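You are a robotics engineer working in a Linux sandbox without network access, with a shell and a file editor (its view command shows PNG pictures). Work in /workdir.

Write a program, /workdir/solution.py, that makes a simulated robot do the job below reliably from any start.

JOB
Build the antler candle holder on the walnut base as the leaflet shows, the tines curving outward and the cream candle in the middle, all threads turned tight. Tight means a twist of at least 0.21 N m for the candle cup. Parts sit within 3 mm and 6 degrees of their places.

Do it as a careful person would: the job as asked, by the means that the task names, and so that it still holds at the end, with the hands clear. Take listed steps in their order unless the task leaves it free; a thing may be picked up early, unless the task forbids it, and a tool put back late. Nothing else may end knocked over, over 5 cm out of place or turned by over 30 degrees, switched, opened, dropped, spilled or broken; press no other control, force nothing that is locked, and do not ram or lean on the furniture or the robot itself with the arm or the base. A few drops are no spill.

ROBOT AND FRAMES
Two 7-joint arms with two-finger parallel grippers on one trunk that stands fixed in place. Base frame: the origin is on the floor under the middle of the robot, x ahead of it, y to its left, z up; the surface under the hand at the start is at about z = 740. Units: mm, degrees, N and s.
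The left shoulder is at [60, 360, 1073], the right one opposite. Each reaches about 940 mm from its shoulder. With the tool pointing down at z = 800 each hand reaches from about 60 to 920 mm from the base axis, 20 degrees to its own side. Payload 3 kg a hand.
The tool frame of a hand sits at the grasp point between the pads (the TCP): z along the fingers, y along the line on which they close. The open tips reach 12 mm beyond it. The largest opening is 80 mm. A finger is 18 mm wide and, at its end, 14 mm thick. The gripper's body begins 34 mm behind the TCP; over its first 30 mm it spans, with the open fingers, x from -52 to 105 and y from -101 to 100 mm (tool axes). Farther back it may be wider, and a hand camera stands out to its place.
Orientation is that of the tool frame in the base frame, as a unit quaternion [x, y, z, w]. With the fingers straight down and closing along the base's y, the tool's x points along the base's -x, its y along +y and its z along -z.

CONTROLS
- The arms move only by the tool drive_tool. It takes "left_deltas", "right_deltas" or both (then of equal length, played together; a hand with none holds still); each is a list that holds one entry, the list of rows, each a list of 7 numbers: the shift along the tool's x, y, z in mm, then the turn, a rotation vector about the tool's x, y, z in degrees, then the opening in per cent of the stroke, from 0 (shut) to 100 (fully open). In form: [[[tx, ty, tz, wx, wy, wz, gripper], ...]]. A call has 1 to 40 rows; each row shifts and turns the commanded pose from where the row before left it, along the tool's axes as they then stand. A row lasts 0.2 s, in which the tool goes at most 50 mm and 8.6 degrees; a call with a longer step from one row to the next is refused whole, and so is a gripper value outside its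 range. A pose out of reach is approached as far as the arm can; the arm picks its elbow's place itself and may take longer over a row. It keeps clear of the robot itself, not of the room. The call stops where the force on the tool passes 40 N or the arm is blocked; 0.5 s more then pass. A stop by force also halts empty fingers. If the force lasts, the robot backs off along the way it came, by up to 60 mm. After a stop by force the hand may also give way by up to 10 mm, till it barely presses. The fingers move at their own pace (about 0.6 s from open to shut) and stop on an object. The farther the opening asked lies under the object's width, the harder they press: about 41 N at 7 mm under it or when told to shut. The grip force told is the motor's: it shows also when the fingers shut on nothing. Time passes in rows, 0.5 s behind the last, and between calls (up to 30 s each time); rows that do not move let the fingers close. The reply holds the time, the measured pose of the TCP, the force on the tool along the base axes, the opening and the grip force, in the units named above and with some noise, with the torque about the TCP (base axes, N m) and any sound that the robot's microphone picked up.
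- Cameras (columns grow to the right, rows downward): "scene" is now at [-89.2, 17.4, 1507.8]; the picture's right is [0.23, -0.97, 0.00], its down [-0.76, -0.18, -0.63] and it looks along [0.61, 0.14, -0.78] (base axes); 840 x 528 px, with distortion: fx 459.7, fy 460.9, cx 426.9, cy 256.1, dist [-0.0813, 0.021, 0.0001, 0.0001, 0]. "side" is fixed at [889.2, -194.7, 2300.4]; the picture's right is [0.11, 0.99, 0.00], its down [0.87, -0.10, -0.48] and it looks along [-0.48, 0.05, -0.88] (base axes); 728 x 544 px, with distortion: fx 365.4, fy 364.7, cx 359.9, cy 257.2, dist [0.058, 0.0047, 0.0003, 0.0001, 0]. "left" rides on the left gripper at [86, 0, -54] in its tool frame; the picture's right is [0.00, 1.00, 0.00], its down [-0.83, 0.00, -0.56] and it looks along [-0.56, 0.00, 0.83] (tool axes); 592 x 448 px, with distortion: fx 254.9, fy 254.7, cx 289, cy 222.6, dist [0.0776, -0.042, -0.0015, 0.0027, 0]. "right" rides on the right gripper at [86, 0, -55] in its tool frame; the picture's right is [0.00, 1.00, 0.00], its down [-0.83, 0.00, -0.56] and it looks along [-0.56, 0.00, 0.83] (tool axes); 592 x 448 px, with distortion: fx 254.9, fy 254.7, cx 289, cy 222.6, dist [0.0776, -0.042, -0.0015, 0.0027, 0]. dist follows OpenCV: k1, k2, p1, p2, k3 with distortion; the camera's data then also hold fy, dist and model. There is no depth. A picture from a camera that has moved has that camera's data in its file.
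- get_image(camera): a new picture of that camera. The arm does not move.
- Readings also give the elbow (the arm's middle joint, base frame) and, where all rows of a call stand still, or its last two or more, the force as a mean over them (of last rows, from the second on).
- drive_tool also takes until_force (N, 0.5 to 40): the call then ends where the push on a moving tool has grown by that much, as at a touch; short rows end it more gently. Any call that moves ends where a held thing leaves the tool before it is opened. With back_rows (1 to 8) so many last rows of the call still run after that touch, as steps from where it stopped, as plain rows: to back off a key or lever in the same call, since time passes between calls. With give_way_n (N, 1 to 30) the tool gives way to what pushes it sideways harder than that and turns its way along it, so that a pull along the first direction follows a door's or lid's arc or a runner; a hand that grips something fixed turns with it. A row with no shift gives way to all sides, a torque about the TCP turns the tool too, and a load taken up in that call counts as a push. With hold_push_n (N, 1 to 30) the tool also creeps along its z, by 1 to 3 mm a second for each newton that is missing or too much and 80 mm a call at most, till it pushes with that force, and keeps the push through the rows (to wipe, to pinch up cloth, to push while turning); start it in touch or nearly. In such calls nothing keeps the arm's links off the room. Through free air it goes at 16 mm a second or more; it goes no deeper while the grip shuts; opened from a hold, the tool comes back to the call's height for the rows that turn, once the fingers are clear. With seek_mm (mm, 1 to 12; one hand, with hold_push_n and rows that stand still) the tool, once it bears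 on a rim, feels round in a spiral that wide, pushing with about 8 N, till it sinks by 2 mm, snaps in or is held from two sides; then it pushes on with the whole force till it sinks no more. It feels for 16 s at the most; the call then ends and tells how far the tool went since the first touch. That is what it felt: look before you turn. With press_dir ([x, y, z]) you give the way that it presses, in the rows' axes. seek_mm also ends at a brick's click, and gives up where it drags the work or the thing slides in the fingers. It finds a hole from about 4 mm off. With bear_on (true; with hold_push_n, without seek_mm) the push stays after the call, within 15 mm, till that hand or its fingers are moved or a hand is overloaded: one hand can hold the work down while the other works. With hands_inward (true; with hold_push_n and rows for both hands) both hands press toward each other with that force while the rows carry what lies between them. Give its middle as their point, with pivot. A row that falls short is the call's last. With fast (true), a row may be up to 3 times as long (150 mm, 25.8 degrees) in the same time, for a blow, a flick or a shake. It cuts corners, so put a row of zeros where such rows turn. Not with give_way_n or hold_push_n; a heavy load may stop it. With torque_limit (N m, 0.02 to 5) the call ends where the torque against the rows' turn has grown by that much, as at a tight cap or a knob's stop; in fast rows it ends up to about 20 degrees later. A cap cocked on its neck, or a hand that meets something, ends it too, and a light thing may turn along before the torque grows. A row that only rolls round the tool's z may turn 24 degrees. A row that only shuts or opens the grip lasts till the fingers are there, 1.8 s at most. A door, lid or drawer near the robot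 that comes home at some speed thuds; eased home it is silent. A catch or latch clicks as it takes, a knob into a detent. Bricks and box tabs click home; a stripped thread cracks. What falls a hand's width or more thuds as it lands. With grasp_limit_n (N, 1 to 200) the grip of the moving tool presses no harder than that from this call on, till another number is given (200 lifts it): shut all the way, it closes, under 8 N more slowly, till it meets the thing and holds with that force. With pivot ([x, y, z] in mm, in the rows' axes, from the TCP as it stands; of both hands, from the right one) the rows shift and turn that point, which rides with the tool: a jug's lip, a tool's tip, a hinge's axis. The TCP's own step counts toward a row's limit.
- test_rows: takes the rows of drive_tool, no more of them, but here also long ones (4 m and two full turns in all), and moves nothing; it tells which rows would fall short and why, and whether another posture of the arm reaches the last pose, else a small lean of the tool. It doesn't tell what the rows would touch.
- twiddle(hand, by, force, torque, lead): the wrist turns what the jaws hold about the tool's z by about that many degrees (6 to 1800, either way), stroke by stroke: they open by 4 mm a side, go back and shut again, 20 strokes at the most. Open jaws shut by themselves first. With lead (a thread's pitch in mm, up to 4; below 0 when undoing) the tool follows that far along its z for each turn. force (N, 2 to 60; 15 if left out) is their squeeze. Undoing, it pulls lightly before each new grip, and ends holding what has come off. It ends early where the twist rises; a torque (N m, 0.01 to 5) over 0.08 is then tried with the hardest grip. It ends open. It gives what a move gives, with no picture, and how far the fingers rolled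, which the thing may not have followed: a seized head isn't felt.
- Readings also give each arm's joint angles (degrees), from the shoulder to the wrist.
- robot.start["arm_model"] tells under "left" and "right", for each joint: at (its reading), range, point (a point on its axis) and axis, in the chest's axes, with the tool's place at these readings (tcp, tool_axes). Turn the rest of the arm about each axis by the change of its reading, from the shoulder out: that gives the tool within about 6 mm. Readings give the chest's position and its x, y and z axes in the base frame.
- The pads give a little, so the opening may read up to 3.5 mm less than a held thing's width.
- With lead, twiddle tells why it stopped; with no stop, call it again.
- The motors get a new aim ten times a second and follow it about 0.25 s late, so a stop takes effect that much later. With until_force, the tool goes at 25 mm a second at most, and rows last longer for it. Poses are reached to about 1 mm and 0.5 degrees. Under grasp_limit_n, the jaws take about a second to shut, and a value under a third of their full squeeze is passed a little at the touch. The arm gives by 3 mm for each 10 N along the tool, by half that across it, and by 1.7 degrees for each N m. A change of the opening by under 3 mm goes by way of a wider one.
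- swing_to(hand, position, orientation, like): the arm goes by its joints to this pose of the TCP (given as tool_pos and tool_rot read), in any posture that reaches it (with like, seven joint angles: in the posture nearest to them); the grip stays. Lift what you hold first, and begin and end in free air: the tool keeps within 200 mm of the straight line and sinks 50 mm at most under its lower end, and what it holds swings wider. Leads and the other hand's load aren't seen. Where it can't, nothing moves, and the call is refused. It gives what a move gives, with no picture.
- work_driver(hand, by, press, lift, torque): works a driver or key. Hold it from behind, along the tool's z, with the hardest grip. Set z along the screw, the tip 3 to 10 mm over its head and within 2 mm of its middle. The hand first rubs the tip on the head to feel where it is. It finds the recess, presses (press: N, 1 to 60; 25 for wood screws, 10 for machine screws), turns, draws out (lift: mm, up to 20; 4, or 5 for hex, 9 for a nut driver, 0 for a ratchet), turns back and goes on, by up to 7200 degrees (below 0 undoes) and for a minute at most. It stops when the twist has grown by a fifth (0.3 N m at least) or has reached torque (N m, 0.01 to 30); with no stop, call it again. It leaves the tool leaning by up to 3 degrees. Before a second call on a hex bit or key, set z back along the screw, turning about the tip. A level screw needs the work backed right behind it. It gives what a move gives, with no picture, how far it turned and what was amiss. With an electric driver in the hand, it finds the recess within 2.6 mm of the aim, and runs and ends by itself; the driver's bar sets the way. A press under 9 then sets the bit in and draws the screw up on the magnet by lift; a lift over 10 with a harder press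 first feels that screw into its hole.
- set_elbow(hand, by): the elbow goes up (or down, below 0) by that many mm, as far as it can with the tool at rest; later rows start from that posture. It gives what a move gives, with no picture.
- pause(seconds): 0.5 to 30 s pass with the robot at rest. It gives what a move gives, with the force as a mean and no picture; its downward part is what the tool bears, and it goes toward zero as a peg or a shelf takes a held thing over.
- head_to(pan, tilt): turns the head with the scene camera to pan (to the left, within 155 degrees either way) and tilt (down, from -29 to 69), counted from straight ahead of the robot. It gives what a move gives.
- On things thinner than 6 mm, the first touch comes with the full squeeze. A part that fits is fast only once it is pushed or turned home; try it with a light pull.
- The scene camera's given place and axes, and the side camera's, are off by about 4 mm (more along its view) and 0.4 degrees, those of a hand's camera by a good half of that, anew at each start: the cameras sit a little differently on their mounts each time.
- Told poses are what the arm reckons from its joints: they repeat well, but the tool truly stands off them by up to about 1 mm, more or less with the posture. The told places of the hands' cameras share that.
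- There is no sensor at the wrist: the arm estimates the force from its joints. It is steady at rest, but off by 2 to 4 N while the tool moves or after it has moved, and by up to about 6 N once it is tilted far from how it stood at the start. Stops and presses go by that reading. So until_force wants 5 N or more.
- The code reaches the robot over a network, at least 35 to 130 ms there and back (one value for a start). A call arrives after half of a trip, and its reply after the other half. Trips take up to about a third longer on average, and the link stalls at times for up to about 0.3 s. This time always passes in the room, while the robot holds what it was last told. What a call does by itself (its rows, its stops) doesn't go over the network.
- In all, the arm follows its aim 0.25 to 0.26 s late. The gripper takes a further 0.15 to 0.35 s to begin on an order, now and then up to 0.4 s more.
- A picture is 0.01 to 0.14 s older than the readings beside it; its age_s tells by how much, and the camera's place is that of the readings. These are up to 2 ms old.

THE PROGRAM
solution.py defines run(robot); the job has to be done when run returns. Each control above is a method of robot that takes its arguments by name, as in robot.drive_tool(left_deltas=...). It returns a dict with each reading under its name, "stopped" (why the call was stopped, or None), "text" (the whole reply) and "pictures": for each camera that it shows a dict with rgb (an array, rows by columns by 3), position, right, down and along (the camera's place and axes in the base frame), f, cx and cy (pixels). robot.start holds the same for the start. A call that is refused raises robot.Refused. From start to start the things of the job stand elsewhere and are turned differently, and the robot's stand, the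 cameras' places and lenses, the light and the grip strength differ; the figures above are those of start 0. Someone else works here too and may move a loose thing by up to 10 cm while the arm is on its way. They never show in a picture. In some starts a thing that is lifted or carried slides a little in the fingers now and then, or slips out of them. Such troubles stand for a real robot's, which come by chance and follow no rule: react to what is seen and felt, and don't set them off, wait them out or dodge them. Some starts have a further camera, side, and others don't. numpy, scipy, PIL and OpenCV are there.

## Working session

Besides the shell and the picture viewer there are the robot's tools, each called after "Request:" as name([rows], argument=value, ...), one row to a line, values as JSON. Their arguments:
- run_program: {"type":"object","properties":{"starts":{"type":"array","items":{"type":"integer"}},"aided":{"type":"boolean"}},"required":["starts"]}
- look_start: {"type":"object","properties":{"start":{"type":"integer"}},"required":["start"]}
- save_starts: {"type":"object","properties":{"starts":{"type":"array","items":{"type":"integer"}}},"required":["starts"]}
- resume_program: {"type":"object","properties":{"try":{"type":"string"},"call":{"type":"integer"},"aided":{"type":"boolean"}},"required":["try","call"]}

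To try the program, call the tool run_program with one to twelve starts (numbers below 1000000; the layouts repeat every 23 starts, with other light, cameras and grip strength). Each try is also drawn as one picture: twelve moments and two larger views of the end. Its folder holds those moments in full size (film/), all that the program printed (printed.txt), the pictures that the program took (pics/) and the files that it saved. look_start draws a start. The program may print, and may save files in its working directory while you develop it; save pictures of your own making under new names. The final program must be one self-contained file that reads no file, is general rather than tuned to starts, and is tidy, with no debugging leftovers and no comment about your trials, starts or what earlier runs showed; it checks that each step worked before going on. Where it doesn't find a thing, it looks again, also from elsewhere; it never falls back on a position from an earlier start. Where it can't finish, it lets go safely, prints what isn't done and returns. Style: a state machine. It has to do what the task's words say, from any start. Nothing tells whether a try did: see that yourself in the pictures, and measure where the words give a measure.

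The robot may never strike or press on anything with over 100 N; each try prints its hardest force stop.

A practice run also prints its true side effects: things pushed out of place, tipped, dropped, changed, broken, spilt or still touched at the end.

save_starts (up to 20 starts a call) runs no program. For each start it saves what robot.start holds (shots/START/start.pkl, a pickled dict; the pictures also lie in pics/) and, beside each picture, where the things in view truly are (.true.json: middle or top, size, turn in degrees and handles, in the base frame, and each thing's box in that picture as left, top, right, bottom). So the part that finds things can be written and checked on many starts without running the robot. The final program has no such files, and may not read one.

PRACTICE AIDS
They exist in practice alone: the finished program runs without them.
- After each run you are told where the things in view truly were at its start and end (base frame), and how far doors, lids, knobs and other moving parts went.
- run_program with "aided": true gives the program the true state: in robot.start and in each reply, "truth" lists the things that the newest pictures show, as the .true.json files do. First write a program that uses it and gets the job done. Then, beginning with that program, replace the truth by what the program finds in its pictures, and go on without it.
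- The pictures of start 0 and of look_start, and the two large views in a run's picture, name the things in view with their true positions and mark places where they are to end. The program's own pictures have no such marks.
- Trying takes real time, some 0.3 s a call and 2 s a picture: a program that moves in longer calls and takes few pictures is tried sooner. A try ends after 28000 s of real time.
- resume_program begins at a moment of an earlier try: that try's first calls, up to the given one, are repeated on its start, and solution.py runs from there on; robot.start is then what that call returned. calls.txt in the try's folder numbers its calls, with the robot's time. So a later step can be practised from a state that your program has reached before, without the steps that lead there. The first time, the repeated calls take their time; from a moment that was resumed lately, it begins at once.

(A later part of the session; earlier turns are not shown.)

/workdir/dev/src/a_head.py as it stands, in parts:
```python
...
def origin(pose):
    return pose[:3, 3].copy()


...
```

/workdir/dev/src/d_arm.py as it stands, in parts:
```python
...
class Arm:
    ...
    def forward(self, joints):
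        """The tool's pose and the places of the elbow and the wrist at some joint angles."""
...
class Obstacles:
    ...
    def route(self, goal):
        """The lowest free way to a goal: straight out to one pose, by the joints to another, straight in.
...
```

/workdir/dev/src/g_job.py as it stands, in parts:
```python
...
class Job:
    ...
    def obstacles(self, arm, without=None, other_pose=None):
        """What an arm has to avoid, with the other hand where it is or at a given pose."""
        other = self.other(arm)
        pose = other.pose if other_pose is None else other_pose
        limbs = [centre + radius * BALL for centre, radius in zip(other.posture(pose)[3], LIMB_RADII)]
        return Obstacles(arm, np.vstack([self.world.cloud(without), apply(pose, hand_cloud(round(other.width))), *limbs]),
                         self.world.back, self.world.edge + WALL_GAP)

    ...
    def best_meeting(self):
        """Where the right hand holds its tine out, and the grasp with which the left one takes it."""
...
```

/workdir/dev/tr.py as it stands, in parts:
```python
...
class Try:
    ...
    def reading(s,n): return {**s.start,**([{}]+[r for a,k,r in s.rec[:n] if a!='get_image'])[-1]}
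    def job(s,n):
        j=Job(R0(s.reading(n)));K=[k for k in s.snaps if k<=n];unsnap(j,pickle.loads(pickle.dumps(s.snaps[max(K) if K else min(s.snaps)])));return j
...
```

```bash
cd /workdir; cat dev/src/g_job.py
```

```text
# ----------------------------------------------------------------------------- the job

ATTEMPTS_A_STEP = 20
BASE_LEEWAY, SEAT_LEEWAY = (5, 5, 0.1, 0, 0, 4), (1, 1, 2, 0.3, 0.3, 8)
MOST_ASKEW = 3.8
# Where to try for the hole, along the tool's x and y, when a part lands on its rim.
POKES = [(0, 0), (-1.7, 0), (1.7, 0), (0, 1.6), (0, -1.6), (-3.4, 0), (3.4, 0),
         (-1.8, 1.6), (-1.8, -1.6), (1.8, 1.6), (1.8, -1.6)]
THREAD_PITCH, THREAD_LENGTH = 1.25, 5.6
STROKE, LIGHT_GRIP = 216.0, 8.0
FULL_TWIST, PROOF_TWIST = 0.34, 0.24


class State(enum.Enum):
    WAKE = enum.auto()
    SURVEY = enum.auto()
    CHOOSE = enum.auto()
    SEEK = enum.auto()
    DRAG = enum.auto()
    PICK = enum.auto()
    SET_DOWN = enum.auto()
    HAND_OVER = enum.auto()
    MOUNT = enum.auto()
    SCREW = enum.auto()
    CHECK = enum.auto()
    STRAIGHTEN = enum.auto()
    RECOVER = enum.auto()
    FINISH = enum.auto()
    END = enum.auto()


DETOURS = {State.MOUNT: 0, State.HAND_OVER: 5, State.SET_DOWN: 20, State.DRAG: 20}


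class Job:
    """The state machine. Each state is the method of its name, which returns the next state."""

    def __init__(self, robot):
        self.robot = robot
        self.left, self.right = Arm(robot, "left"), Arm(robot, "right")
        self.world = World()
        self.seats = leaflet_steps()
        self.arm = self.grasp = self.purpose = None
        self.views = []
        self.failed_poses, self.searched = [], []
        self.attempts_left = ATTEMPTS_A_STEP

    def run(self):
        state = State.WAKE
        while state is not State.END:
            try:
                state = getattr(self, state.name.lower())()
            except (Setback, self.robot.Refused) as trouble:
                print(f"{state.name}: {trouble}")
                self.attempts_left -= 1
                state = State.END if state is State.FINISH else State.RECOVER

    # ------------------------------------------------------------------------- moving

    def other(self, arm):
        return self.right if arm is self.left else self.left

    def parking(self, arm):
        if arm is self.left:
            return shift((440, self.world.edge - 170, TABLE + 260)) @ DOWN
        return shift((390, -520, TABLE + 280)) @ DOWN

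    def obstacles(self, arm, without=None, other_pose=None):
        """What an arm has to avoid, with the other hand where it is or at a given pose."""
        other = self.other(arm)
        pose = other.pose if other_pose is None else other_pose
        limbs = [centre + radius * BALL for centre, radius in zip(other.posture(pose)[3], LIMB_RADII)]
        return Obstacles(arm, np.vstack([self.world.cloud(without), apply(pose, hand_cloud(round(other.width))), *limbs]),
                         self.world.back, self.world.edge + WALL_GAP)

    def alone(self, arm, without=None):
        """What an arm has to avoid once the other one is parked."""
        return self.obstacles(arm, without, self.parking(self.other(arm)))

    def travel(self, arm, goal, opening=None):
        """Takes an arm to a pose. Empty jaws are narrowed before the way, or widened after it."""
        if opening is not None and opening < arm.opening:
            arm.jaws(opening)
        obstacles, way = self.obstacles(arm), inv(arm.aim) @ goal
        if not (norm(origin(way)) < 90 and norm(turn_of(way)) < 20 and obstacles.straight_is_free(arm.aim, goal, 5)):
            out, into, joints = obstacles.route(goal)
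            if not np.allclose(out, arm.aim):
                arm.go(out)
            arm.swing(into, joints)
        if norm(origin(arm.aim) - origin(goal)) + angle(arm.aim[:3, 0], goal[:3, 0]) > 3:
            arm.go(goal)
        if opening is not None and opening > arm.opening:
            arm.jaws(opening)

    def park(self, arm):
        if norm(origin(arm.pose) - origin(self.parking(arm))) > 15:
            self.travel(arm, self.parking(arm))

    def park_both(self):
        for arm in sorted((self.left, self.right), key=lambda arm: -norm(origin(arm.pose - self.parking(arm)))):
            self.park(arm)

    # ------------------------------------------------------------------------- looking

    def sweep(self):
        """Takes both cameras over the table and returns each arm's snapshots."""
        edge = self.world.edge
        tour = [(overhead(430, edge - 410), overhead(430, edge - 830)),
                (overhead(680, edge - 410), overhead(680, edge - 830)),
                (overhead(680, edge - 170), overhead(680, edge - 620)),
                (overhead(780, edge - 45, -90), overhead(430, edge - 620)),
                (overhead(520, edge - 45, -90),)]
        snapshots = {self.left: [], self.right: []}
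        for stop in tour:
            goals = dict(zip(snapshots, stop))
            for arm, goal in goals.items():
                while arm.strain(goal) > 6 and goal[0, 3] > 400:
                    goal[0, 3] -= 10
            if stop is tour[0] and self.world.standing:
                for arm in (self.right, self.left):
                    self.travel(arm, goals[arm], OPEN)
            else:
                go_together({arm: [goal] for arm, goal in goals.items()})
            for arm in goals:
                snapshots[arm].append(arm.snapshot())
        return snapshots

    def take_in(self, views, ways):
        """Brings what is known of the table up to date with views of all of it."""
        self.views = views
        self.world.forget_moved(views)
        self.world.find_missing(views, ways)
        self.world.map_clutter(views)

    def look_for(self, kind, point, arm):
        """Looks at a place from one side after another; tells whether a part of this kind was found."""
        before, views = self.world.missing(kind), []
        self.park(self.other(arm))
        obstacles = self.obstacles(arm)
        poses = [facing(point, distance, yaw, lean) for distance in (210, 270)
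                 for yaw in range(0, 360, 30) for lean in (15, -10)]
        while len(views) < 3 and self.world.missing(kind) == before:
            def novelty(pose):
                return sum(max(0, 120 - norm(origin(pose @ CAMERA_MOUNT - view.pose))) for view in views) / 10

            pose, _ = cheapest([(norm(origin(pose) - point) / 30 + norm(turn_of(inv(arm.pose) @ pose)) / 40
                                 + novelty(pose), pose) for pose in poses],
                               lambda pose: obstacles.cost([(pose, OPEN)]))
            if pose is None:
                break
            self.travel(arm, pose, OPEN)
            views.append(arm.look())
            self.world.find_missing(views, fallen_rests if len(views) < 3 else odd_rests, [kind], point)
        return self.world.missing(kind) < before

    def find_base(self, view, pivot, extra=()):
        """Measures the base afresh; it may have turned about the point last worked at."""
        base, trials = self.world.base, []
        for yaw in (0, 4, -4, 8, -8, 13, -13, 19, -19):
            trial = base.moved(about(pivot, turn(yaw * Z)))
            others = ([t for t in self.world.standing if t is not base] + list(extra)
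                      + [part.moved(trial.pose) for part in self.world.built])
            trials.append((fit(trial, [view], BASE_LEEWAY, others, reach=10.0), trial))
            if trials[-1][0] > 0.6:
                break
        agreement, trial = max(trials, key=lambda pair: pair[0])
        if agreement < 0.42:
            raise Setback("the base is not where it was")
        base.pose = shift((TABLE - trial.pose[2, 3]) * Z) @ trial.pose

    def gauge(self, arm, view):
        """Sees whether the held part has slid in the fingers, and by how much."""
        expected = arm.held.moved(view.tool)
        slides = [expected.moved(shift(slide * Z)) for slide in (0, -6, 6, -12)]
        agreement, part = best_fit(slides, [view], (1, 1, 3, 0.5, 0.5, 0), frame=view.tool, reach=7.0)
        if agreement > 0.4 and norm(part.heart - expected.heart) > 3:
            arm.held = part.moved(inv(view.tool))

    # ------------------------------------------------------------------------- choosing

    def distrust(self, grasp):
        """The extra cost of a grasp that is like those that went wrong."""
        return 8 * sum(np.allclose(grasp.pose, pose, atol=(0.3, 0.3, 0.3, 15)) for pose in self.failed_poses)

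    def best_mounting(self, held, opening):
        """The best pose of the left tool for putting a held part in the next seat, and its cost."""
        seat, obstacles = self.seats[0], self.alone(self.left)
        return cheapest(mounting_poses(seat, self.world.base, held),
                        lambda pose: obstacles.cost(mounting_stations(seat, held, pose, opening)))

    def best_of(self, ways):
        """The best (arm, purpose, grasp) and its cost, of ways given as (arm, purpose, grasps)."""
        obstacles = functools.cache(self.alone)

        def cost(option):
            arm, purpose, grasp = option
            if arm.strain(grasp.pose) == np.inf or (total := grasp.flaw) == np.inf:
                return np.inf
            total += obstacles(arm, grasp.thing).cost(grasp.stations) + self.distrust(grasp)
            if total < np.inf and purpose is State.MOUNT and grasp.thing.kind is TINE:
                total += self.best_mounting(Thing(TINE, inv(grasp.hold)), grasp.opening)[1]
            return total

        return cheapest([(own + DETOURS[purpose], (arm, purpose, grasp))
                         for arm, purpose, grasps in ways for own, grasp in grasps], cost)

    def arms_near(self, thing):
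        return [arm for arm in (self.left, self.right) if norm(thing.heart - arm.shoulder) < 980]

    def relays(self, things, grasps):
        return [(arm, State.SET_DOWN, grasps(thing)) for thing in things for arm in self.arms_near(thing)]

    def free_slides(self, thing):
        """The shortest ways to slide a thing toward the robot, clear of the leaflets' front."""
        tree = cKDTree(self.world.cloud(thing))
        front = min((leaflet.kind.corners[:, 0].min() for leaflet in self.world.leaflets), default=np.inf)
        length = max(40.0, origin(thing.pose)[0] - (front - 35))
        slides = [(side * Y - share * length * X,) for share in (1, 0.7, 0.4) for side in (0, 25, -25)]
        return [offsets for offsets in slides
                if tree.query(thing.cloud[::5] + along(offsets)[:, None])[0].min() > 5][:2]

    def ways_to(self, things):
        """Yields the ways to get one of these things on its way: the simple ones, then last resorts."""
        ways = [(self.left, State.MOUNT, list(mounting_grasps(thing))) for thing in things]
        ways += [(self.right, State.HAND_OVER, offering_grasps(thing)) for thing in things]
        yield ways + self.relays(things, plain_grasps), DETOURS[State.SET_DOWN] + 14
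        yield ways + self.relays(things, plain_grasps) + self.relays(things, cramped_grasps), np.inf
        yield [(arm, State.DRAG, drags(thing, offsets)) for thing in things if thing.kind is PAN
               for arm in self.arms_near(thing) for offsets in self.free_slides(thing)], np.inf
        for thing in things:
            neighbours = [other for other in self.world.standing if other.kind in GRIP_HEIGHTS
                          and other not in things and norm(other.heart - thing.heart) < 230]
            for other in sorted(neighbours, key=lambda other: norm(other.heart - thing.heart) - 2 * other.heart[2]):
                yield self.relays([other], plain_grasps) + self.relays([other], cramped_grasps), np.inf

    def best_place(self, arm):
        """The grasp with which to leave the held part on the table, so that it can go on from there."""
        held = arm.held
        taker, next_grasps = ((self.right, offering_grasps) if held.kind is TINE
                              else (self.left, mounting_grasps))
        rests = list(resting_poses(held))
        handy = np.array([450, self.world.edge - 540, TABLE])
        own, takers = self.alone(arm), self.alone(taker)
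        spots = [(0.02 * norm(spot - handy) + 0.15 * max(0, 90 - room), spot)
                 for spot, room in self.world.free_spots(55 if held.kind is TINE else 45)]
        options = [(cost + unrest + norm(turn_of(inv(arm.load.pose) @ rest.pose)) / 60,
                    Grasp(rest.moved(shift(spot * (1, 1, 0))), inv(held.pose), arm.width))
                   for cost, spot in sorted(spots, key=lambda pair: pair[0])[:200:8] for unrest, rest in rests]

        def cost(grasp):
            total = own.cost(grasp.stations) + self.distrust(grasp)
            if total < np.inf:
                total += min(30, cheapest(next_grasps(grasp.thing), lambda take: takers.cost(take.stations), 3)[1])
            return total

        return cheapest(options, cost, 12)[0]

    def best_meeting(self):
        """Where the right hand holds its tine out, and the grasp with which the left one takes it."""
        takes = [(cost + self.best_mounting(Thing(TINE, inv(grasp.hold)), grasp.opening)[1], grasp)
                 for cost, grasp in tine_takes(self.right.held)]
        offers = [shift(place) @ turn(yaw * Z) @ turn(-tilt * Y) @ DOWN
                  for place in box((480, 560, 640), (-120, -40, 40), TABLE + np.array([130, 190, 250]))
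                  for yaw in (90, 65, 45) for tilt in (60, 45)]
        tine, rights = self.right.held.pose, self.alone(self.right)

        def cost(option):
            offer, take = option
            total = rights.cost([(offer, 40), (offer @ shift(-70 * Z), 40)])
            if total < np.inf:
                stations = [(offer @ tine @ take.hold @ shift(-back * Z), take.opening) for back in (0, 25, LOOK_BACK)]
                total += self.obstacles(self.left, other_pose=offer).cost(stations)
            return total

        return cheapest([(own + 0.01 * norm(origin(offer) - origin(self.right.pose)) + self.right.strain(offer)
                          + self.left.strain(offer @ tine @ take.hold), (offer, take))
                         for offer in offers for own, take in takes], cost, 20)[0]

    # ------------------------------------------------------------------------- the states

    def wake(self):
        """Finds the table's limits, calibrates the cameras and takes the first look round."""
        first = self.left.snapshot()
        self.left.calibrate([first])
        self.world.chart([self.left.develop(first)])
        views = []
        for arm, snapshots in self.sweep().items():
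            arm.calibrate(snapshots)
            views += [arm.develop(snapshot) for snapshot in snapshots]
        self.world.chart(views)
        self.take_in(views, usual_rests)
        return State.CHOOSE

    def survey(self):
        """Looks over the whole table again."""
        self.park_both()
        views = [arm.develop(snapshot) for arm, snapshots in self.sweep().items() for snapshot in snapshots]
        self.take_in(views, fallen_rests)
        return State.CHOOSE

    def choose(self):
        """Decides which part is taken next, by which arm and how."""
        if not self.seats or self.attempts_left <= 0:
            return State.FINISH
        if not self.views:
            return State.SURVEY
        self.attempts_left -= 1
        for ways, most in self.ways_to(self.world.of_kind(self.seats[0].kind)):
            choice, cost = self.best_of(ways)
            if cost < most:
                self.arm, self.purpose, self.grasp = choice
                return State.DRAG if self.purpose is State.DRAG else State.PICK
        return State.SEEK

    def seek(self):
        """Takes a close look where a part seems out of reach, or where a missing one may be."""
        world, kind = self.world, self.seats[0].kind
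        suspects = [thing for confidence, thing in world.suspects(kind, self.views, odd_rests)
                    if confidence > 0.25 and world.is_new(thing)] if world.missing(kind) else []
        for thing in suspects[:2] + world.of_kind(kind) + suspects[2:]:
            if self.arms_near(thing) and all(norm(thing.heart - point) > 45 for point in self.searched):
                self.searched.append(thing.heart)
                world.standing = [other for other in world.standing if other is not thing]
                self.look_for(kind, thing.heart, self.left if thing.heart[1] > 0 else self.right)
                return State.CHOOSE
        self.searched = []
        self.attempts_left -= 3
        raise Setback(f"no {kind.name} is to be had")

    def reach_for(self, grasp):
        """Looks at the chosen part from close by and feels the fingers down to it."""
        arm, thing = self.arm, grasp.thing
        self.failed_poses.append(grasp.pose)
        self.park(self.other(arm))
        self.travel(arm, shift(grasp.back) @ grasp.pose, max(grasp.opening, 30.0))
        if locate(thing, [arm.look()], FLAT_LEEWAY, self.world.besides(thing)) < 0.45:
            self.world.standing.remove(thing)
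            raise Setback(f"the {thing.kind.name} is not where it was")
        arm.opening = grasp.opening
        arm.go(shift(0.8 * grasp.back) @ grasp.pose)
        if arm.feel(origin(grasp.pose) - origin(arm.pose), force=9.0, pace=5.0) > 4:
            raise Setback(f"the fingers met something on the way to the {thing.kind.name}")

    def drag(self):
        """Pulls a pan that can't be gripped where it is out into the open."""
        arm, drag = self.arm, self.grasp
        self.reach_for(drag)
        self.world.standing.remove(drag.thing)
        arm.feel(drag.offsets[-1], force=10.0, pace=5.0)
        arm.go(shift(drag.back) @ arm.aim)
        if not self.look_for(PAN, drag.thing.heart + drag.offsets[-1], arm):
            raise Setback("the pan did not come along")
        return State.CHOOSE

    def pick(self):
        """Grips the chosen part and lifts it."""
        arm, grasp = self.arm, self.grasp
        self.reach_for(grasp)
        arm.grip(grasp.squared(arm.pose), grasp.width)
        self.world.standing.remove(grasp.thing)
        lift = [shift((CANDLE_DEPTH + 4) * Z) @ arm.aim] if grasp.thing.sunk > -np.inf else []
        arm.go(*lift, shift(grasp.back) @ arm.aim)
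        self.failed_poses.pop()
        return self.purpose

    def set_down(self):
        """Leaves the held part on a free place of the table."""
        arm = self.left if self.left.held else self.right
        kind, grasp = arm.held.kind, self.best_place(arm)
        if grasp is None:
            raise Setback(f"there is no free place for the {kind.name}")
        self.failed_poses.append(grasp.pose)
        self.park(self.other(arm))
        self.travel(arm, shift(50 * Z) @ grasp.pose)
        arm.feel(origin(grasp.pose - arm.pose) - Z, force=6.0)
        arm.let_go(min(OPEN, grasp.opening))
        arm.go(shift(grasp.back) @ arm.aim)
        self.failed_poses.pop()
        if not self.look_for(kind, grasp.thing.heart, arm):
            raise Setback(f"the {kind.name} is not where it was left")
        return State.CHOOSE

    def hand_over(self):
        """The right hand holds its tine up and the left one takes it by the tip."""
        left, right = self.left, self.right
        meeting = self.best_meeting()
        if meeting is None:
            raise Setback("the hands have no room to meet")
        offer, take = meeting
        self.travel(right, offer)
        tine = right.load
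        fingers = [apply(right.pose, piece) for piece in hand_pieces(right.width)[1:]]
        obstacles, views = self.obstacles(left), []
        ready = tine.pose @ take.hold @ shift(-LOOK_BACK * Z)
        aside, _ = cheapest([(0.1 * abs(abs(spin) - 90) + 5 * pose[:3, 0] @ -offer[:3, 2], pose)
                             for spin in (90, -90, 60, -60) for pose in [ready @ turn(spin * Z)]],
                            lambda pose: obstacles.cost([(pose, OPEN)]))
        for pose in ([] if aside is None else [aside]) + [ready]:
            self.travel(left, pose, OPEN)
            view = left.look()
            eye = origin(view.pose)
            view.open = view.open_past([p for p in fingers if norm(p.mean(0) - eye) < norm(origin(offer) - eye)])
            views.insert(0, view)
        slips = ([shift(slide * X) for slide in (0, 5, -5, 10)] + [turn(pivot * Y) for pivot in (-10, 10, -25, -45)]
                 + [turn(roll * X) for roll in (30, -30, 60, -60, 90, -90)])
        agreement, seen = best_fit([right.held.moved(right.pose @ slip) for slip in slips], views,
                                   (3, 3, 3, 0.5, 3, 2), frame=right.pose, reach=8.0, slack=0.4)
        if agreement < 0.22:
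            raise Setback("the tine has shifted in the right hand")
        if norm(seen.cloud - tine.cloud, axis=1).max() > 12:
            right.held = seen.moved(inv(right.pose))
            raise Setback("the tine has turned in the right hand")
        goal = seen.pose @ take.hold
        left.jaws(take.opening)
        left.settle(goal @ shift(-40 * Z))
        if left.feel(origin(goal) - origin(left.pose), force=9.0, pace=5.0) > 3:
            raise Setback("the left hand met something on the way to the tine")
        left.grip(seen, take.width)
        right.let_go(40)
        right.go(right.aim @ shift(-70 * Z))
        return State.MOUNT

    def mount(self):
        """Lines the held part up with its seat and feels it in."""
        arm, seat = self.left, self.seats[0]
        self.park(self.right)
        opening = min(OPEN, arm.width + 14)
        goal, _ = self.best_mounting(arm.held, opening)
        if goal is None:
            raise Setback(f"the seat of the {seat.kind.name} is out of reach")
        place = inv(self.world.base.pose) @ goal @ arm.held.pose
        self.travel(arm, shift((seat.depth + 25) * Z) @ goal)
        view = arm.look()
        self.gauge(arm, view)
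        self.find_base(view, self.world.base.heart, [arm.load])
        goal = self.world.base.pose @ place @ inv(arm.held.pose)
        stop = THREAD_LENGTH if seat.kind is CUP else drop_height(seat, arm.held)
        force, pace = (6.0, 1.5) if seat.kind is TINE else (8.0, 3.0)
        for poke in POKES:
            aside = unit(goal[:2, :2].T).T @ poke
            arm.settle(shift((*aside, seat.depth + 5)) @ goal)
            arm.feel((stop - seat.depth - 8) * Z, force, pace)
            entered = seat.depth - (arm.pose - goal)[2, 3]
            if entered > np.clip(0.6 * (seat.depth - stop), 3, 10):
                break
            arm.go(shift((max(0, entered) + 4) * Z) @ arm.aim)
        else:
            raise Setback(f"the {seat.kind.name} does not find its seat")
        if seat.kind is CUP:
            return State.SCREW
        if seat.kind is not CROWN:
            arm.feel((goal - arm.pose)[2, 3] * Z - 7 * Z, force=18.0, pace=3.0)
            if abs(arm.pose - goal)[2, 3] > 5:
                raise Setback(f"the {seat.kind.name} does not go home")
        arm.let_go(opening)
        return State.CHECK

    def screw(self):
        """Runs the cup down with a light grip, which slips at the bottom, and then tightens it."""
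        arm = self.left
        opening = arm.width + 11
        arm.let_go(opening)
        first = arm.roll_range.mean() - STROKE / 2
        arm.roll_by(first - arm.roll)
        for stroke in range(1, 14):
            arm.jaws(0.0, grasp_limit_n=LIGHT_GRIP)
            if abs(arm.width - CUP.width) > 4:
                raise Setback("the cup is not on its stud")
            arm.roll_by(STROKE, lead=THREAD_PITCH)
            arm.jaws(opening)
            if stroke * STROKE < 360 * THREAD_LENGTH / THREAD_PITCH + 90:
                arm.roll_by(-STROKE)
                continue
            arm.roll_by(-STROKE / 2)
            arm.tighten(FULL_TWIST)
            if arm.tighten(PROOF_TWIST):
                return State.CHECK
            arm.roll_by(first - arm.roll, lead=3 * THREAD_PITCH)
        raise Setback("the cup does not come tight")

    def check(self):
        """Backs off and sees that the part is in its seat."""
        arm, world, seat = self.left, self.world, self.seats[0]
        last_hold = arm.aim
        arm.go(last_hold @ shift(-45 * Z))
        view = arm.look()
        part = Thing(seat.kind, seat.pose, seat.depth if seat.kind in (RED, CREAM) else 0.0)
        self.find_base(view, origin(world.base.pose @ seat.pose), [part.moved(world.base.pose)])
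        place = world.base.pose @ seat.pose
        yaws = (0, 8, -8, 16, -16, 26, -26) if seat.kind is TINE else [0]
        agreement, seen = best_fit([Thing(seat.kind, place @ turn(yaw * Z), part.sunk) for yaw in yaws],
                                   [view], SEAT_LEEWAY, world.things, frame=place)
        if agreement < 0.3:
            raise Setback(f"the {seat.kind.name} is not in its seat")
        askew = heading((inv(place) @ seen.pose)[:3, 0])
        if seat.kind is TINE and abs(askew) > MOST_ASKEW and self.attempts_left > 0:
            self.grasp = Grasp(Thing(TINE, place @ turn(askew * Z)), inv(place) @ last_hold, arm.held_width)
            return State.STRAIGHTEN
        world.built.append(part)
        self.seats.pop(0)
        self.attempts_left = ATTEMPTS_A_STEP
        return State.CHOOSE

    def straighten(self):
        """Turns a tine in its hole till it curves straight outward."""
        arm, grasp, opening = self.left, self.grasp, self.left.opening
        self.attempts_left -= 4
        arm.settle(grasp.pose @ shift(-40 * Z))
        arm.feel(origin(grasp.pose - arm.pose))
        arm.grip(grasp.thing, grasp.width)
        arm.go(self.world.base.pose @ self.seats[0].pose @ grasp.hold)
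        arm.let_go(opening)
        return State.CHECK

    def recover(self):
        """Gets the hands clear and empty after a setback; the table is then looked over afresh."""
        if self.attempts_left < -3:
            return State.FINISH
        self.views = []
        for arm in (self.left, self.right):
            if self.obstacles(arm).gap(arm.pose, arm.width, carrying=True) < 15:
                arm.go(shift(45 * Z) @ arm.aim)
        return State.SET_DOWN if self.left.held or self.right.held else State.CHOOSE

    def finish(self):
        """Tells what is not done, lowers what is still held and takes the hands clear."""
        print("Not done: " + ", ".join(seat.kind.name for seat in self.seats) if self.seats else "All done.")
        for arm in (self.right, self.left):
            if arm.held:
                arm.feel((TABLE - arm.pose[2, 3]) * Z)
                arm.let_go(min(OPEN, arm.width + 20))
        self.park_both()
        return State.END


def run(robot):
    Job(robot).run()
```

```bash
cd /workdir; for f in ed.py why.py m6.py m10.py tr.py core.py lg.sh chk2.py; do echo "--- $f"; cat dev/$f; done; ls runs | tr '\n' ' '; ls v | tr '\n' ' '
```

```text
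--- ed.py
import glob
def sub(f,a,b):
    f=glob.glob('/workdir/dev/src/'+f+'*')[0] if len(f)==1 else f
    s=open(f).read();assert s.count(a)==1,(f,a,s.count(a));open(f,'w').write(s.replace(a,b))
def span(f,a,z,b):
    """replace from the text a up to (not including) the text z"""
    f=glob.glob('/workdir/dev/src/'+f+'*')[0] if len(f)==1 else f
    s=open(f).read();assert s.count(a)==1,(f,a,s.count(a));i=s.index(a);j=s.index(z,i+1) if z else len(s);open(f,'w').write(s[:i]+b+s[j:])
--- why.py
from m4 import *
class R0:
    def __init__(s,st):s.start=st
def why(ob,p,op):
    c=apply(p,hand_corners(round(op)));st,b,r,L=ob.arm.posture(p)
    own=apply(inv(p),ob.points);D=np.array([norm(own-own.clip(l,h),axis=1) for l,h in hand_boxes(op)]);i,k=np.unravel_index(D.argmin(),D.shape)
    return 'st %.0f bend %.0f roll %.0f | z %.1f body %.0f wall %.0f limbwall %.0f limb %.0f box%d %.0f %s'%(st,b,r,c[:,2].min()-740,c[-72:,2].min()-740,(ob.walls-c[:,:2]).min(),((ob.walls-L[:,:2]).min(1)-LIMB_RADII).min(),(ob.tree.query(L)[0]-LIMB_RADII).min(),i,D.min(),ob.points[k].round())
def job(s):
    j=Job(R0(start(s)));j.world=loadw(s);return j
--- m6.py
# dry planning of a whole job on the saved worlds, with a robot that only keeps its poses
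from m4 import *
import core
class Dry:
    class Refused(Exception):pass
    def __init__(s,st): s.start=st;s.r=dict(st,stopped=None);s.t=0
    def drive_tool(s,**k):
        s.r=dict(s.r);n=0
        for h in('left','right'):
            if h+'_deltas' in k:
                P=shift(s.r[h+'_tool_pos']);P[:3,:3]=Rotation.from_quat(s.r[h+'_tool_rot']).as_matrix();n=len(k[h+'_deltas'][0])
                for r in k[h+'_deltas'][0]:
                    assert norm(r[:3])<=50 and (norm(r[3:6])<=8.6 or norm(r[3:5])<1e-6),r
                    P=P@shift(r[:3])@turn(r[3:6])
                s.r[h+'_tool_pos']=origin(P);s.r[h+'_tool_rot']=Rotation.from_matrix(P[:3,:3]).as_quat();s.r[h+'_gripper_width']=r[6]*.8 or s.w[h]
        for h in('left','right'):
            if h+'_deltas' in k and n>1:
                a=getattr(j,h);a.reading=s.r;q=a.joints_for(a.pose,0,True);s.r[h+'_joint angles']=q
                if h=='left':s.ey=max(getattr(s,'ey',0),a.forward(q)[1][1]-j.world.edge+546)
        if k.get('until_force')==18: s.r['left_tool_pos']=s.r['left_tool_pos']+7*Z;s.t+=1;return dict(s.r,stopped='x')
        s.t+=n*.2+.6;return s.r
    def swing_to(s,hand,position,orientation,like):
        s.t+=.7+abs(np.subtract(like,s.r[hand+'_joint angles'])).max()/40
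        s.r=dict(s.r,**{hand+'_tool_pos':position,hand+'_tool_rot':orientation,hand+'_joint angles':like});return s.r
class FakeView:
    open=None;pose=np.eye(4)
    def open_past(s,p):pass
core.locate=lambda *a,**k:1;core.fit=lambda *a,**k:1
Arm.look=lambda s:FakeView();Job.gauge=Job.find_base=lambda *a:1
def scr(s): s.left.let_go(40);return State.CHECK
Job.screw=scr
_bp=Job.best_place
def bp(s,a): g=_bp(s,a);s.lastp=g and g.thing;return g
Job.best_place=bp
def lf(s,k,p,a): s.world.standing.append(s.grasp.thing.moved(shift(s.grasp.offsets[-1])) if s.purpose is State.DRAG else s.lastp);return True
Job.look_for=lf
for s in map(int,sys.argv[1:]):
    R=Dry(start(s));j=Job(R);j.world=w=loadw(s);R.w={};j.views=[1];o=[];t0=time.time();st=State.CHOOSE;T={}
    while st is not State.END:
        try:
            t1=time.time();nx=getattr(j,st.name.lower())();T[st.name[:4]]=T.get(st.name[:4],0)+time.time()-t1
            if nx in(State.PICK,State.DRAG):
                g=j.grasp;R.w={'left':12,j.arm.name:g.width};lean=angle(g.pose[:3,2],-Z);gp=j.alone(j.arm,g.thing).gap(g.pose,g.opening)
                if j.purpose in(State.SET_DOWN,State.DRAG):o.append('%s%s:%s%s%s%s'%('DRAG'*(nx is State.DRAG)+'CLEAR'*(g.thing.kind is not j.seats[0].kind),g.thing.kind.name[:3],j.arm.name[0],'%.0f'%lean if lean>2 else '','o%.0f'%(g.opening-g.width) if g.play==7 else '','g%.0f'%gp if gp<6 else ''))
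                if len(o)>14: break
            if nx is State.SEEK: o.append('NO %s %s'%(j.seats[0].kind.name,[t.heart[:2].round().tolist() for t in w.of_kind(j.seats[0].kind)]));j.seats.pop(0);nx=State.CHOOSE
            st=nx
        except Setback as e: o.append('FAIL %s %s %s'%(st.name,j.seats[0].kind.name,e));break
    print(s,'ey %.0f sim %.0f cpu %.0f'%(R.ey,R.t,time.time()-t0),{k:round(v) for k,v in T.items() if v>8},*o,flush=True)
--- m10.py
import sys
src=open('m6.py').read()
i=src.index('for s in map(int')
exec(src[:i])
from why import why
_r=Obstacles.route
def route(s,goal):
    try: return _r(s,goal)
    except Setback:
        a=s.arm
        for nm,p in(('start',a.aim),('goal',goal)):
            print(nm,origin(p),p[:3,2],p[:3,0],'gap',s.gap(p,a.opening,True),'op',a.opening,why(s,p,a.opening))
            for h in(30,100,200): q=shift(h*Z)@p;print('  ',h,round(s.gap(q,a.opening,True)),why(s,q,a.opening))
        print(a.joints,a.joints_for(goal,s.elbow_limit))
        raise
Obstacles.route=route
exec(src[i:])
--- tr.py
# offline access to a recorded try
import os;os.environ['OMP_NUM_THREADS']=os.environ['OPENBLAS_NUM_THREADS']='1'
from core import *
import core
_s=open('/workdir/dev/t_full.py').read();exec(_s[:_s.index('def spy')])
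class R0:
    class Refused(Exception):pass
    def __init__(s,st):s.start=st
class Try:
    def __init__(s,name):
        s.f=sorted(glob.glob('/workdir/runs/'+name))[-1];s.start,s.rec=pickle.load(open(s.f+'/rec.pkl','rb'));s.snaps=pickle.load(open(s.f+'/snaps.pkl','rb'))
        P=sorted([f for f in glob.glob(s.f+'/pics/*.png') if '/000_' not in f],key=lambda f:int(os.path.basename(f).split('_')[0]))
        N=[i+1 for i,r in enumerate(s.rec) if r[0]=='get_image'];s.pics=dict(zip(N[::-1],P[::-1]))
    def reading(s,n): return {**s.start,**([{}]+[r for a,k,r in s.rec[:n] if a!='get_image'])[-1]}
    def job(s,n):
        j=Job(R0(s.reading(n)));K=[k for k in s.snaps if k<=n];unsnap(j,pickle.loads(pickle.dumps(s.snaps[max(K) if K else min(s.snaps)])));return j
    def view(s,n,j=None):
        j=j or s.job(n-1);h=s.rec[n-1][1]['camera'];a=getattr(j,h);r0=a.reading;a.reading=s.reading(n);j.robot.get_image=lambda camera:{'pictures':{h:loadpic(s.pics[n])}};v=a.look();a.reading=r0;return v
    def truth(s,n,name=''): return [t for t in s.rec[n-1][2].get('truth',[]) if name in t['name']]
    def next_pic(s,n): return min(k for k in s.pics if k>n)
--- core.py
# loads the program's sources for offline work
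import sys,glob,pickle,json,time;sys.path.insert(0,'/workdir/dev')
for _f in sorted(glob.glob('/workdir/dev/src/*.py')): exec(compile(open(_f).read(),_f,'exec'))
from geo import loadpic,start,truth,gain
from mont import mont
np.set_printoptions(suppress=True,precision=2,linewidth=170)
def table_tone0(views):
    t=np.vstack([v.read(v.tone,px)[v.read(v.open,px)>0] for v in views for px in [v.project(grid(np.arange(300,820,8.),np.arange(-300,500,8.),TABLE))]])[:,:2]
    m=np.median(t[t[:,0]<np.percentile(t[:,0],30)],0)
    for i in range(5): m=np.median(t[norm(t-m,axis=1)<.08],0)
    return m
def prep(pics,s,h,widths=None,calpics=None):
    d=start(s);v0=View(d['pictures'][h]);bias=origin(v0.pose@inv(CAMERA_MOUNT))-d[h+'_tool_pos']
    V=[View(p) for p in pics];C=[View(p) for p in calpics] if calpics else V[:8]
    e=mount_error(C,80);m=table_tone0(C)
    for i,v in enumerate(V):
        v.tool=shift(-bias)@v.pose@inv(CAMERA_MOUNT);v.pose=v.tool@shift(e)@CAMERA_MOUNT
        v.open=v.open_past([apply(v.tool,p) for p in hand_pieces(widths[i] if widths else 80)]);v.tone[...,:2]-=m
    return V
def survey_views(s,run='006'):
    S=pickle.load(open(f'/workdir/runs/{run}_start{s}/survey.pkl','rb'))
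    return [v for h in('left','right') for v in prep([p for a,p,r in S if a==h],s,h)]
def zoom(v,things,c=None,half=45,N=320,edges=True,others=(),g=1.7):
    c=things[0].heart if c is None else np.array(c,float);px=v.project(c);r=half*v.lens[0,0]/apply(inv(v.pose),c)[2];k=N/2/r
    M=np.array([[-k,0,N/2+k*px[0]],[0,-k,N/2+k*px[1]]]);im=gain(cv2.warpAffine(v.rgb*(.6+.4*v.open[...,None]),M,(N,N),flags=cv2.INTER_CUBIC),g)
    for t in things:
        P,n,o,cl,_=find_edges(t,v,v.open_to(t.heart,[x for x in others if x is not t]),2.)
        for p,nn,oo,c_ in zip(v.project(P),n,o,cl):
            q=M@np.r_[p,1];e=M@np.r_[p+nn*oo,1]
            if edges: cv2.line(im,tuple(q.round().astype(int)),tuple(e.round().astype(int)),(255,0,255),1)
            cv2.circle(im,tuple(q.round().astype(int)),1,(0,255,255) if c_>.6 else (60,60,255),-1)
    return im
--- lg.sh
#!/bin/bash
# lg.sh folder [from] [to] : short log, without plain moves
f=$(ls -d /workdir/runs/$1* | tail -1); awk -v a=${2:-0} -v b=${3:-99999} '{if($1+0>0)n=$1+0; if(n>=a&&n<=b)print}' $f/log.txt | sed -E "s/ hand=.* t ([0-9.]+) p / t \1 p /" | sed 's/ q .* ey [0-9-]*//; s/stopped in row/STOP/; s/the force on the tool/force/; s/; the commanded.*//; s/ dri / /; s/ Tz [-0-9.]*//; s/  */ /g; s/\[ /[/g' | cut -c1-150 | if [ -z "$4" ]; then grep -E '^(==|!!| )|=|STOP|reach|sound' | grep -v '== choose\|== pick\|== check\|grasp_lim=8\|seconds='; else cat; fi
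--- chk2.py
import os;os.environ['OMP_NUM_THREADS']=os.environ['OPENBLAS_NUM_THREADS']='1'
from replay import *
from chk import plan_view
def views_of(s):
    F=sorted(glob.glob(f'/workdir/runs/01[01]_start{s}/rec.pkl'))
    if not F: return survey_views(s)
    R=Replay(os.path.dirname(F[0]));P=[(f,loadpic(f)) for f in R.pics[1:]]
    return [v for h in('left','right') for v in prep([p for f,p in P if h in f],s,h)]
if __name__=='__main__':
  for s in map(int,sys.argv[1:]):
    V=views_of(s);w=World();t0=time.time();w.chart(V);w.find_missing(V,usual_rests);w.map_clutter(V)
    T=truth(s);bad=[]
    for t in w.standing:
        ctr=apply(t.pose,(t.kind.corners.min(0)+t.kind.corners.max(0))/2);d=min([norm(ctr-x['centre']) for x in T if x['name'].endswith(t.kind.name.split()[-1])]+[999])
        if (d>6 and t.kind not in(CUP,RACK)) or t.conf<.7: bad.append('%s c%.2f e%.0f %s'%(t.kind.name,t.conf,d,t.heart.round()))
    print(s,'%.0fs'%(time.time()-t0),w.edge,bad,'MISSING',[k.name for k in KIT if w.missing(k)],flush=True)
    cv2.imwrite('v/plan%02d.png'%(s%23),plan_view(w,V)[...,::-1])
    w.leaflets=[(t.kind.corners[:,0].min(),w.back,(t.kind.corners[:,1].min(),t.kind.corners[:,1].max())) for t in w.leaflets]
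    w.standing=[(t.kind.name,t.pose,t.sunk) for t in w.standing];pickle.dump(w.__dict__,open('/workdir/v/world%02d.pkl'%s,'wb'))
003_start0 004_start0 005_start0 006_start0 006_start20 006_start21 006_start4 006_start7 006_start8 007_start0 007_start23 007_start3 007_start46 008_start46 009_start46 010_start1 010_start2 010_start3 010_start5 011_start10 011_start11 011_start12 011_start13 011_start14 011_start15 011_start16 011_start17 011_start18 011_start19 011_start6 011_start9 012_start2 012_start22 013_start10 013_start3 014_start13 014_start18 014_start2 014_start3 015_start3 016_start10 016_start13 016_start17 016_start2 016_start3 016_start5 017_start0 017_start20 017_start21 017_start22 017_start4 017_start7 017_start8 017_start9 a.png b.png list.txt plan00.png plan01.png plan02.png plan03.png plan04.png plan05.png plan06.png plan07.png plan08.png plan09.png plan10.png plan11.png plan12.png plan13.png plan14.png plan15.png plan16.png plan17.png plan18.png plan19.png plan20.png plan21.png sc0.png sc12.png sc18.png sc6.png si0.png si12.png world00.pkl world01.pkl world02.pkl world03.pkl world04.pkl world05.pkl world06.pkl world07.pkl world08.pkl world09.pkl world10.pkl world11.pkl world12.pkl world13.pkl world14.pkl world15.pkl world16.pkl world17.pkl world18.pkl world19.pkl world20.pkl world21.pkl 
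```

```bash
cd /workdir; grep -il refus runs/01[67]_*/calls.txt runs/01[67]_*/printed.txt; grep -i -h refus runs/01[67]_*/calls.txt | cut -c1-400 | head; ls runs/017_start4; head -c 1200 runs/017_start4/printed.txt; dev/lg.sh 017_start4 0 400 all | tail -40
```

```text
calls.txt
film
film.png
log.txt
pics
printed.txt
rec.pkl
snaps.pkl
solution.py
call 163 MOUNT: the right arm has no free way
call 163 SET_DOWN: the right arm has no free way
call 163 SET_DOWN: the right arm has no free way
call 163 SET_DOWN: the right arm has no free way
quit, left 1
real 650
142 l 5 t 288.7 p [465.9 26.6 861. ] F [-2 1 0] w 34.5 0
143 l 1 t 290.0 p [465.8 26.6 861. ] F [-2 1 0] w 80.0 0
144 pic left
== choose left 1 tine call 144 real 557
 chose tine [427.9 7.8 748. ] right HAND_OVER lean 0 open 34
== pick left 1 tine call 144 real 557
145 l swi 0 t 294.9 p [440. 372.2 1000.4] F [-1 0 -1] w 80.0 0
146 r 1 t 295.9 p [389.7 -520.1 1020.3] F [0 0 1] w 34.2 0
147 r swi 0 t 299.3 p [417.9 -0.9 808.6] F [1 0 2] w 34.2 0
148 pic right
 locate tine 0.82 at [425.1 5.6 748.1] moved [-2.8 -2.2 0. ] turn [0. -0. -1.3]
149 r 4 t 300.9 p [414.8 -2.3 797.2] F [0 0 2] w 34.2 0
150 r 9 until_for=9.0 t 303.3 p [413.6 -1.6 753.4] F [0 2 2] w 34.2 0
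151 r 1 grasp_lim=200 t 305.2 p [413.8 -0.4 752.7] F [0 1 2] w 16.5 31
152 r 5 t 306.7 p [413.7 -1. 808.4] F [0 1 -1] w 16.5 31
== hand_over left 1 tine call 152 real 578
153 r 26 t 313.6 p [479.6 40. 929.9] F [1 1 2] w 16.5 31
154 l swi 0 t 317.0 p [470.5 94.1 1006.8] F [2 1 0] w 80.0 0
155 pic left
156 l swi 0 t 320.2 p [470.8 94.5 1007.1] F [0 1 1] w 80.0 0
157 pic left
 best tine #0 0.59 moved [0. 1.1 1.3] turn [0. 0.9 -0.5]
158 l 1 t 322.6 p [470.7 94.4 1007.2] F [0 0 1] w 27.3 0
159 l 4 t 323.9 p [472.4 87.7 995.9] F [1 1 0] w 27.3 0
160 l 8 until_for=9.0 t 326.0 p [472.7 66.1 961.9] F [0 0 2] w 27.3 0
161 l 1 grasp_lim=200 t 327.2 p [472.7 66.2 961.8] F [0 1 2] w 12.5 31
162 r 1 t 328.3 p [479.7 39.9 929.8] F [1 1 2] w 40.6 0
163 r 5 t 329.9 p [479.4 -20.5 965.1] F [0 1 1] w 40.6 0
== mount left 1 tine call 163 real 619
!! Setback('the right arm has no free way')
== recover left 1 tine call 163 real 623
== set_down left 1 tine call 163 real 623
!! Setback('the right arm has no free way')
== recover left 1 tine call 163 real 631
== set_down left 1 tine call 163 real 631
!! Setback('the right arm has no free way')
== recover left 1 tine call 163 real 640
== set_down left 1 tine call 163 real 640
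!! Setback('the right arm has no free way')
== recover left 1 tine call 163 real 650
```

```bash
cd /workdir; sed -n 150,156p runs/017_start4/calls.txt | cut -c1-300; grep -E '^(152|153|163) ' runs/017_start4/log.txt | cut -c1-220; cat > dev/p1.py <<'E'
from tr import *
T=Try('017_start4');j=T.job(152);a=j.right
print(a.model['range']); print(a.joints)
offer,take=j.best_meeting();print(offer)
ob=j.obstacles(a);out,into,q=ob.route(offer);print(q,origin(out),origin(into))
for qq in np.linspace(a.joints,q,7):
    t,e,w=a.forward(qq);print(qq.round(),origin(t).round(),e.round(),w.round())
# all offers that were swung to
for name in ['017_start0','017_start7','017_start4','017_start9','017_start22']:
    T=Try(name)
    for n,S in T.snaps.items():
        if S['state']=='HAND_OVER':
            for k in range(n,n+3):
                c,kw,r=T.rec[k]
                if c=='swing_to' and kw['hand']=='right' or 'right_deltas' in kw: print(name,k+1,c[:3],np.round(T.reading(k)['right_joint angles']),np.round(r['right_tool_pos']),np.round(r['right_joint angles']),np.round(kw.get('like',[0])))
E
cd dev; python p1.py
```

```text
150 303.3 s drive_tool
151 305.2 s drive_tool
152 306.7 s drive_tool
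153 313.6 s drive_tool
154 317.0 s swing_to
155 317.1 s get_image
156 320.2 s swing_to
152 r dri 5 t 306.7 p [413.7  -1.  808.4] F [ 0  1 -1] Tz 0.06 w 16.5 31 q 36 22 8 136 -8 23 21 ey -237
153 r dri 26 t 313.6 p [479.6  40.  929.9] F [1 1 2] Tz 0.11 w 16.5 31 q -38 56 80 136 47 0 -118 ey -465
163 r dri 5 t 329.9 p [479.4 -20.5 965.1] F [0 1 1] Tz 0.12 w 40.6 0 q -54 48 88 143 48 10 -116 ey -502
[[-164.0, 164.0], [-99.0, 99.0], [-164.0, 164.0], [6.0, 174.0], [-164.0, 164.0], [-33.0, 179.0], [-209.0, 119.0]]
[ 36.5  21.5   8.  135.8  -7.5  23.1  21.4]
[[  -0.21   -0.91    0.37  640.  ]
 [  -0.45    0.42    0.78 -120.  ]
 [  -0.87    0.     -0.5   990.  ]
 [   0.      0.      0.      1.  ]]
[  18.11   12.43   -2.04  124.34   96.61   41.34 -128.12] [413.82  -1.5  808.62] [ 640. -120.  990.]
[ 36.  22.   8. 136.  -8.  23.  21.] [414.  -0. 809.] [ 207. -237. 1337.] [ 358.  -69. 1016.]
[ 33.  20.   6. 134.  10.  26.  -4.] [453. -23. 828.] [ 209. -251. 1342.] [ 390.  -87. 1034.]
[ 30.  18.   5. 132.  27.  29. -28.] [487. -43. 849.] [ 210. -264. 1347.] [ 421. -109. 1053.]
[ 27.  17.   3. 130.  45.  32. -53.] [520. -60. 874.] [ 210. -278. 1351.] [ 449. -134. 1074.]
[ 24.  15.   1. 128.  62.  35. -78.] [556. -76. 905.] [ 208. -291. 1355.] [ 473. -163. 1095.]
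[  21.   14.   -0.  126.   79.   38. -103.] [596. -94. 944.] [ 206. -304. 1360.] [ 495. -195. 1117.]
[  18.   12.   -2.  124.   97.   41. -128.] [ 640. -120.  990.] [ 202. -317. 1364.] [ 513. -229. 1140.]
017_start0 24 swi [49. 43.  5. 95. -5. 42. 39.] [560.  40. 930.] [  27.   21.    8.  118.   71.   36. -115.] [  29.   21.    5.  118.   72.   36. -116.]
017_start0 78 swi [  30.   24.    8.  132.   -7.   25. -165.] [560. -40. 869.] [  21.   24.    6.  123.   77.   39. -130.] [  22.   23.    4.  123.   77.   39. -130.]
017_start0 125 swi [  28.   23.    9.  133.   -8.   24. -106.] [480. -40. 870.] [  28.   18.   -3.  136.   99.   53. -150.] [  29.   18.   -4.  136.   99.   53. -150.]
017_start0 174 swi [  31.   24.    7.  131.   -7.   25. -164.] [480. -40. 930.] [  26.    6.    6.  138.   79.   38. -126.] [  30.    6.    1.  138.   79.   38. -126.]
017_start7 38 swi [  53.   37.    4.  108.   -4.   36. -174.] [560.  40. 930.] [  30.   21.    4.  118.   72.   37. -116.] [  29.   21.    5.  118.   72.   36. -116.]
017_start7 86 swi [  28.   33.    4.  114.   -4.   33. -172.] [560. -40. 870.] [  19.   24.    8.  123.   76.   38. -129.] [  22.   23.    4.  123.   77.   39. -130.]
017_start7 132 swi [ 45.  32.   8. 118.  -9.  32. -74.] [480.  40. 930.] [  37.   14.   -2.  131.  100.   46. -139.] [  39.   14.   -4.  131.  100.   47. -139.]
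017_start7 180 swi [  31.   32.    4.  115.   -5.   32. -169.] [560.  41. 930.] [  28.   21.    7.  118.   71.   36. -115.] [  29.   21.    5.  118.   72.   36. -116.]
017_start7 235 swi [ 52.  34.   4. 112.  -5.  34. -64.] [479.  41. 930.] [  37.   14.   -2.  131.  100.   46. -139.] [  39.   14.   -4.  131.  100.   47. -139.]
017_start4 24 swi [  44.   51.    6.   80.   -6.   49. -144.] [560.  40. 870.] [  26.   28.    9.  116.   76.   33. -123.] [  29.   28.    5.  116.   78.   34. -124.]
017_start4 59 swi [46. 44.  6. 93. -6. 43. 23.] [560.  40. 870.] [  28.   28.    7.  116.   78.   34. -124.] [  29.   28.    5.  116.   78.   34. -124.]
017_start4 105 swi [  32.   23.   10.  134.  -10.   24. -100.] [480. -40. 870.] [  29.   15.    3.  136.   87.   37. -136.] [  31.   15.    1.  136.   88.   37. -136.]
017_start4 153 dri [ 36.  22.   8. 136.  -8.  23.  21.] [480.  40. 930.] [ -38.   56.   80.  136.   47.    0. -118.] [0]
017_start9 41 swi [  20.   20.    8.  138.   -7.   22. -115.] [ 560. -120.  870.] [  13.   20.    5.  128.   72.   43. -134.] [  14.   20.    4.  128.   73.   44. -134.]
017_start9 93 dri [ 23.  19.   7. 141.  -6.  20.  66.] [560. -40. 870.] [-39.  53.  64. 130.  -5.  12. -76.] [0]
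017_start22 41 swi [ 28.  26.   9. 128.  -8.  26.  14.] [ 640. -120.  990.] [  15.   12.    1.  124.   96.   41. -128.] [  18.   12.   -2.  124.   97.   41. -128.]
017_start22 89 swi [  54.   29.    4.  121.   -3.   30. -121.] [480.  40. 930.] [  36.   14.   -1.  131.  100.   46. -140.] [  39.   14.   -4.  131.  100.   47. -139.]
017_start22 147 dri [ 56.  26.   3. 126.  -3.  27.  58.] [342. 114. 869.] [ 56.  18.   3. 127.  -2.  34.  58.] [0]
017_start22 148 dri [ 56.  18.   3. 127.  -2.  34.  58.] [480.  40. 929.] [  -1.   18.   37.  131.   95.   37. -141.] [0]
017_start22 215 swi [  33.   28.    3.  124.   -4.   28. -140.] [560. -40. 870.] [  20.   23.    7.  123.   76.   38. -129.] [  22.   23.    4.  123.   77.   39. -130.]
017_start22 266 dri [ 54.  27.   3. 125.  -3.  28.  -0.] [356. 112. 870.] [ 54.  19.   4. 126.  -2.  35.  -1.] [0]
017_start22 267 swi [ 54.  19.   4. 126.  -2.  35.  -1.] [480.  40. 930.] [  35.   14.   -0.  131.  100.   46. -139.] [  39.   14.   -4.  131.  100.   47. -139.]
```

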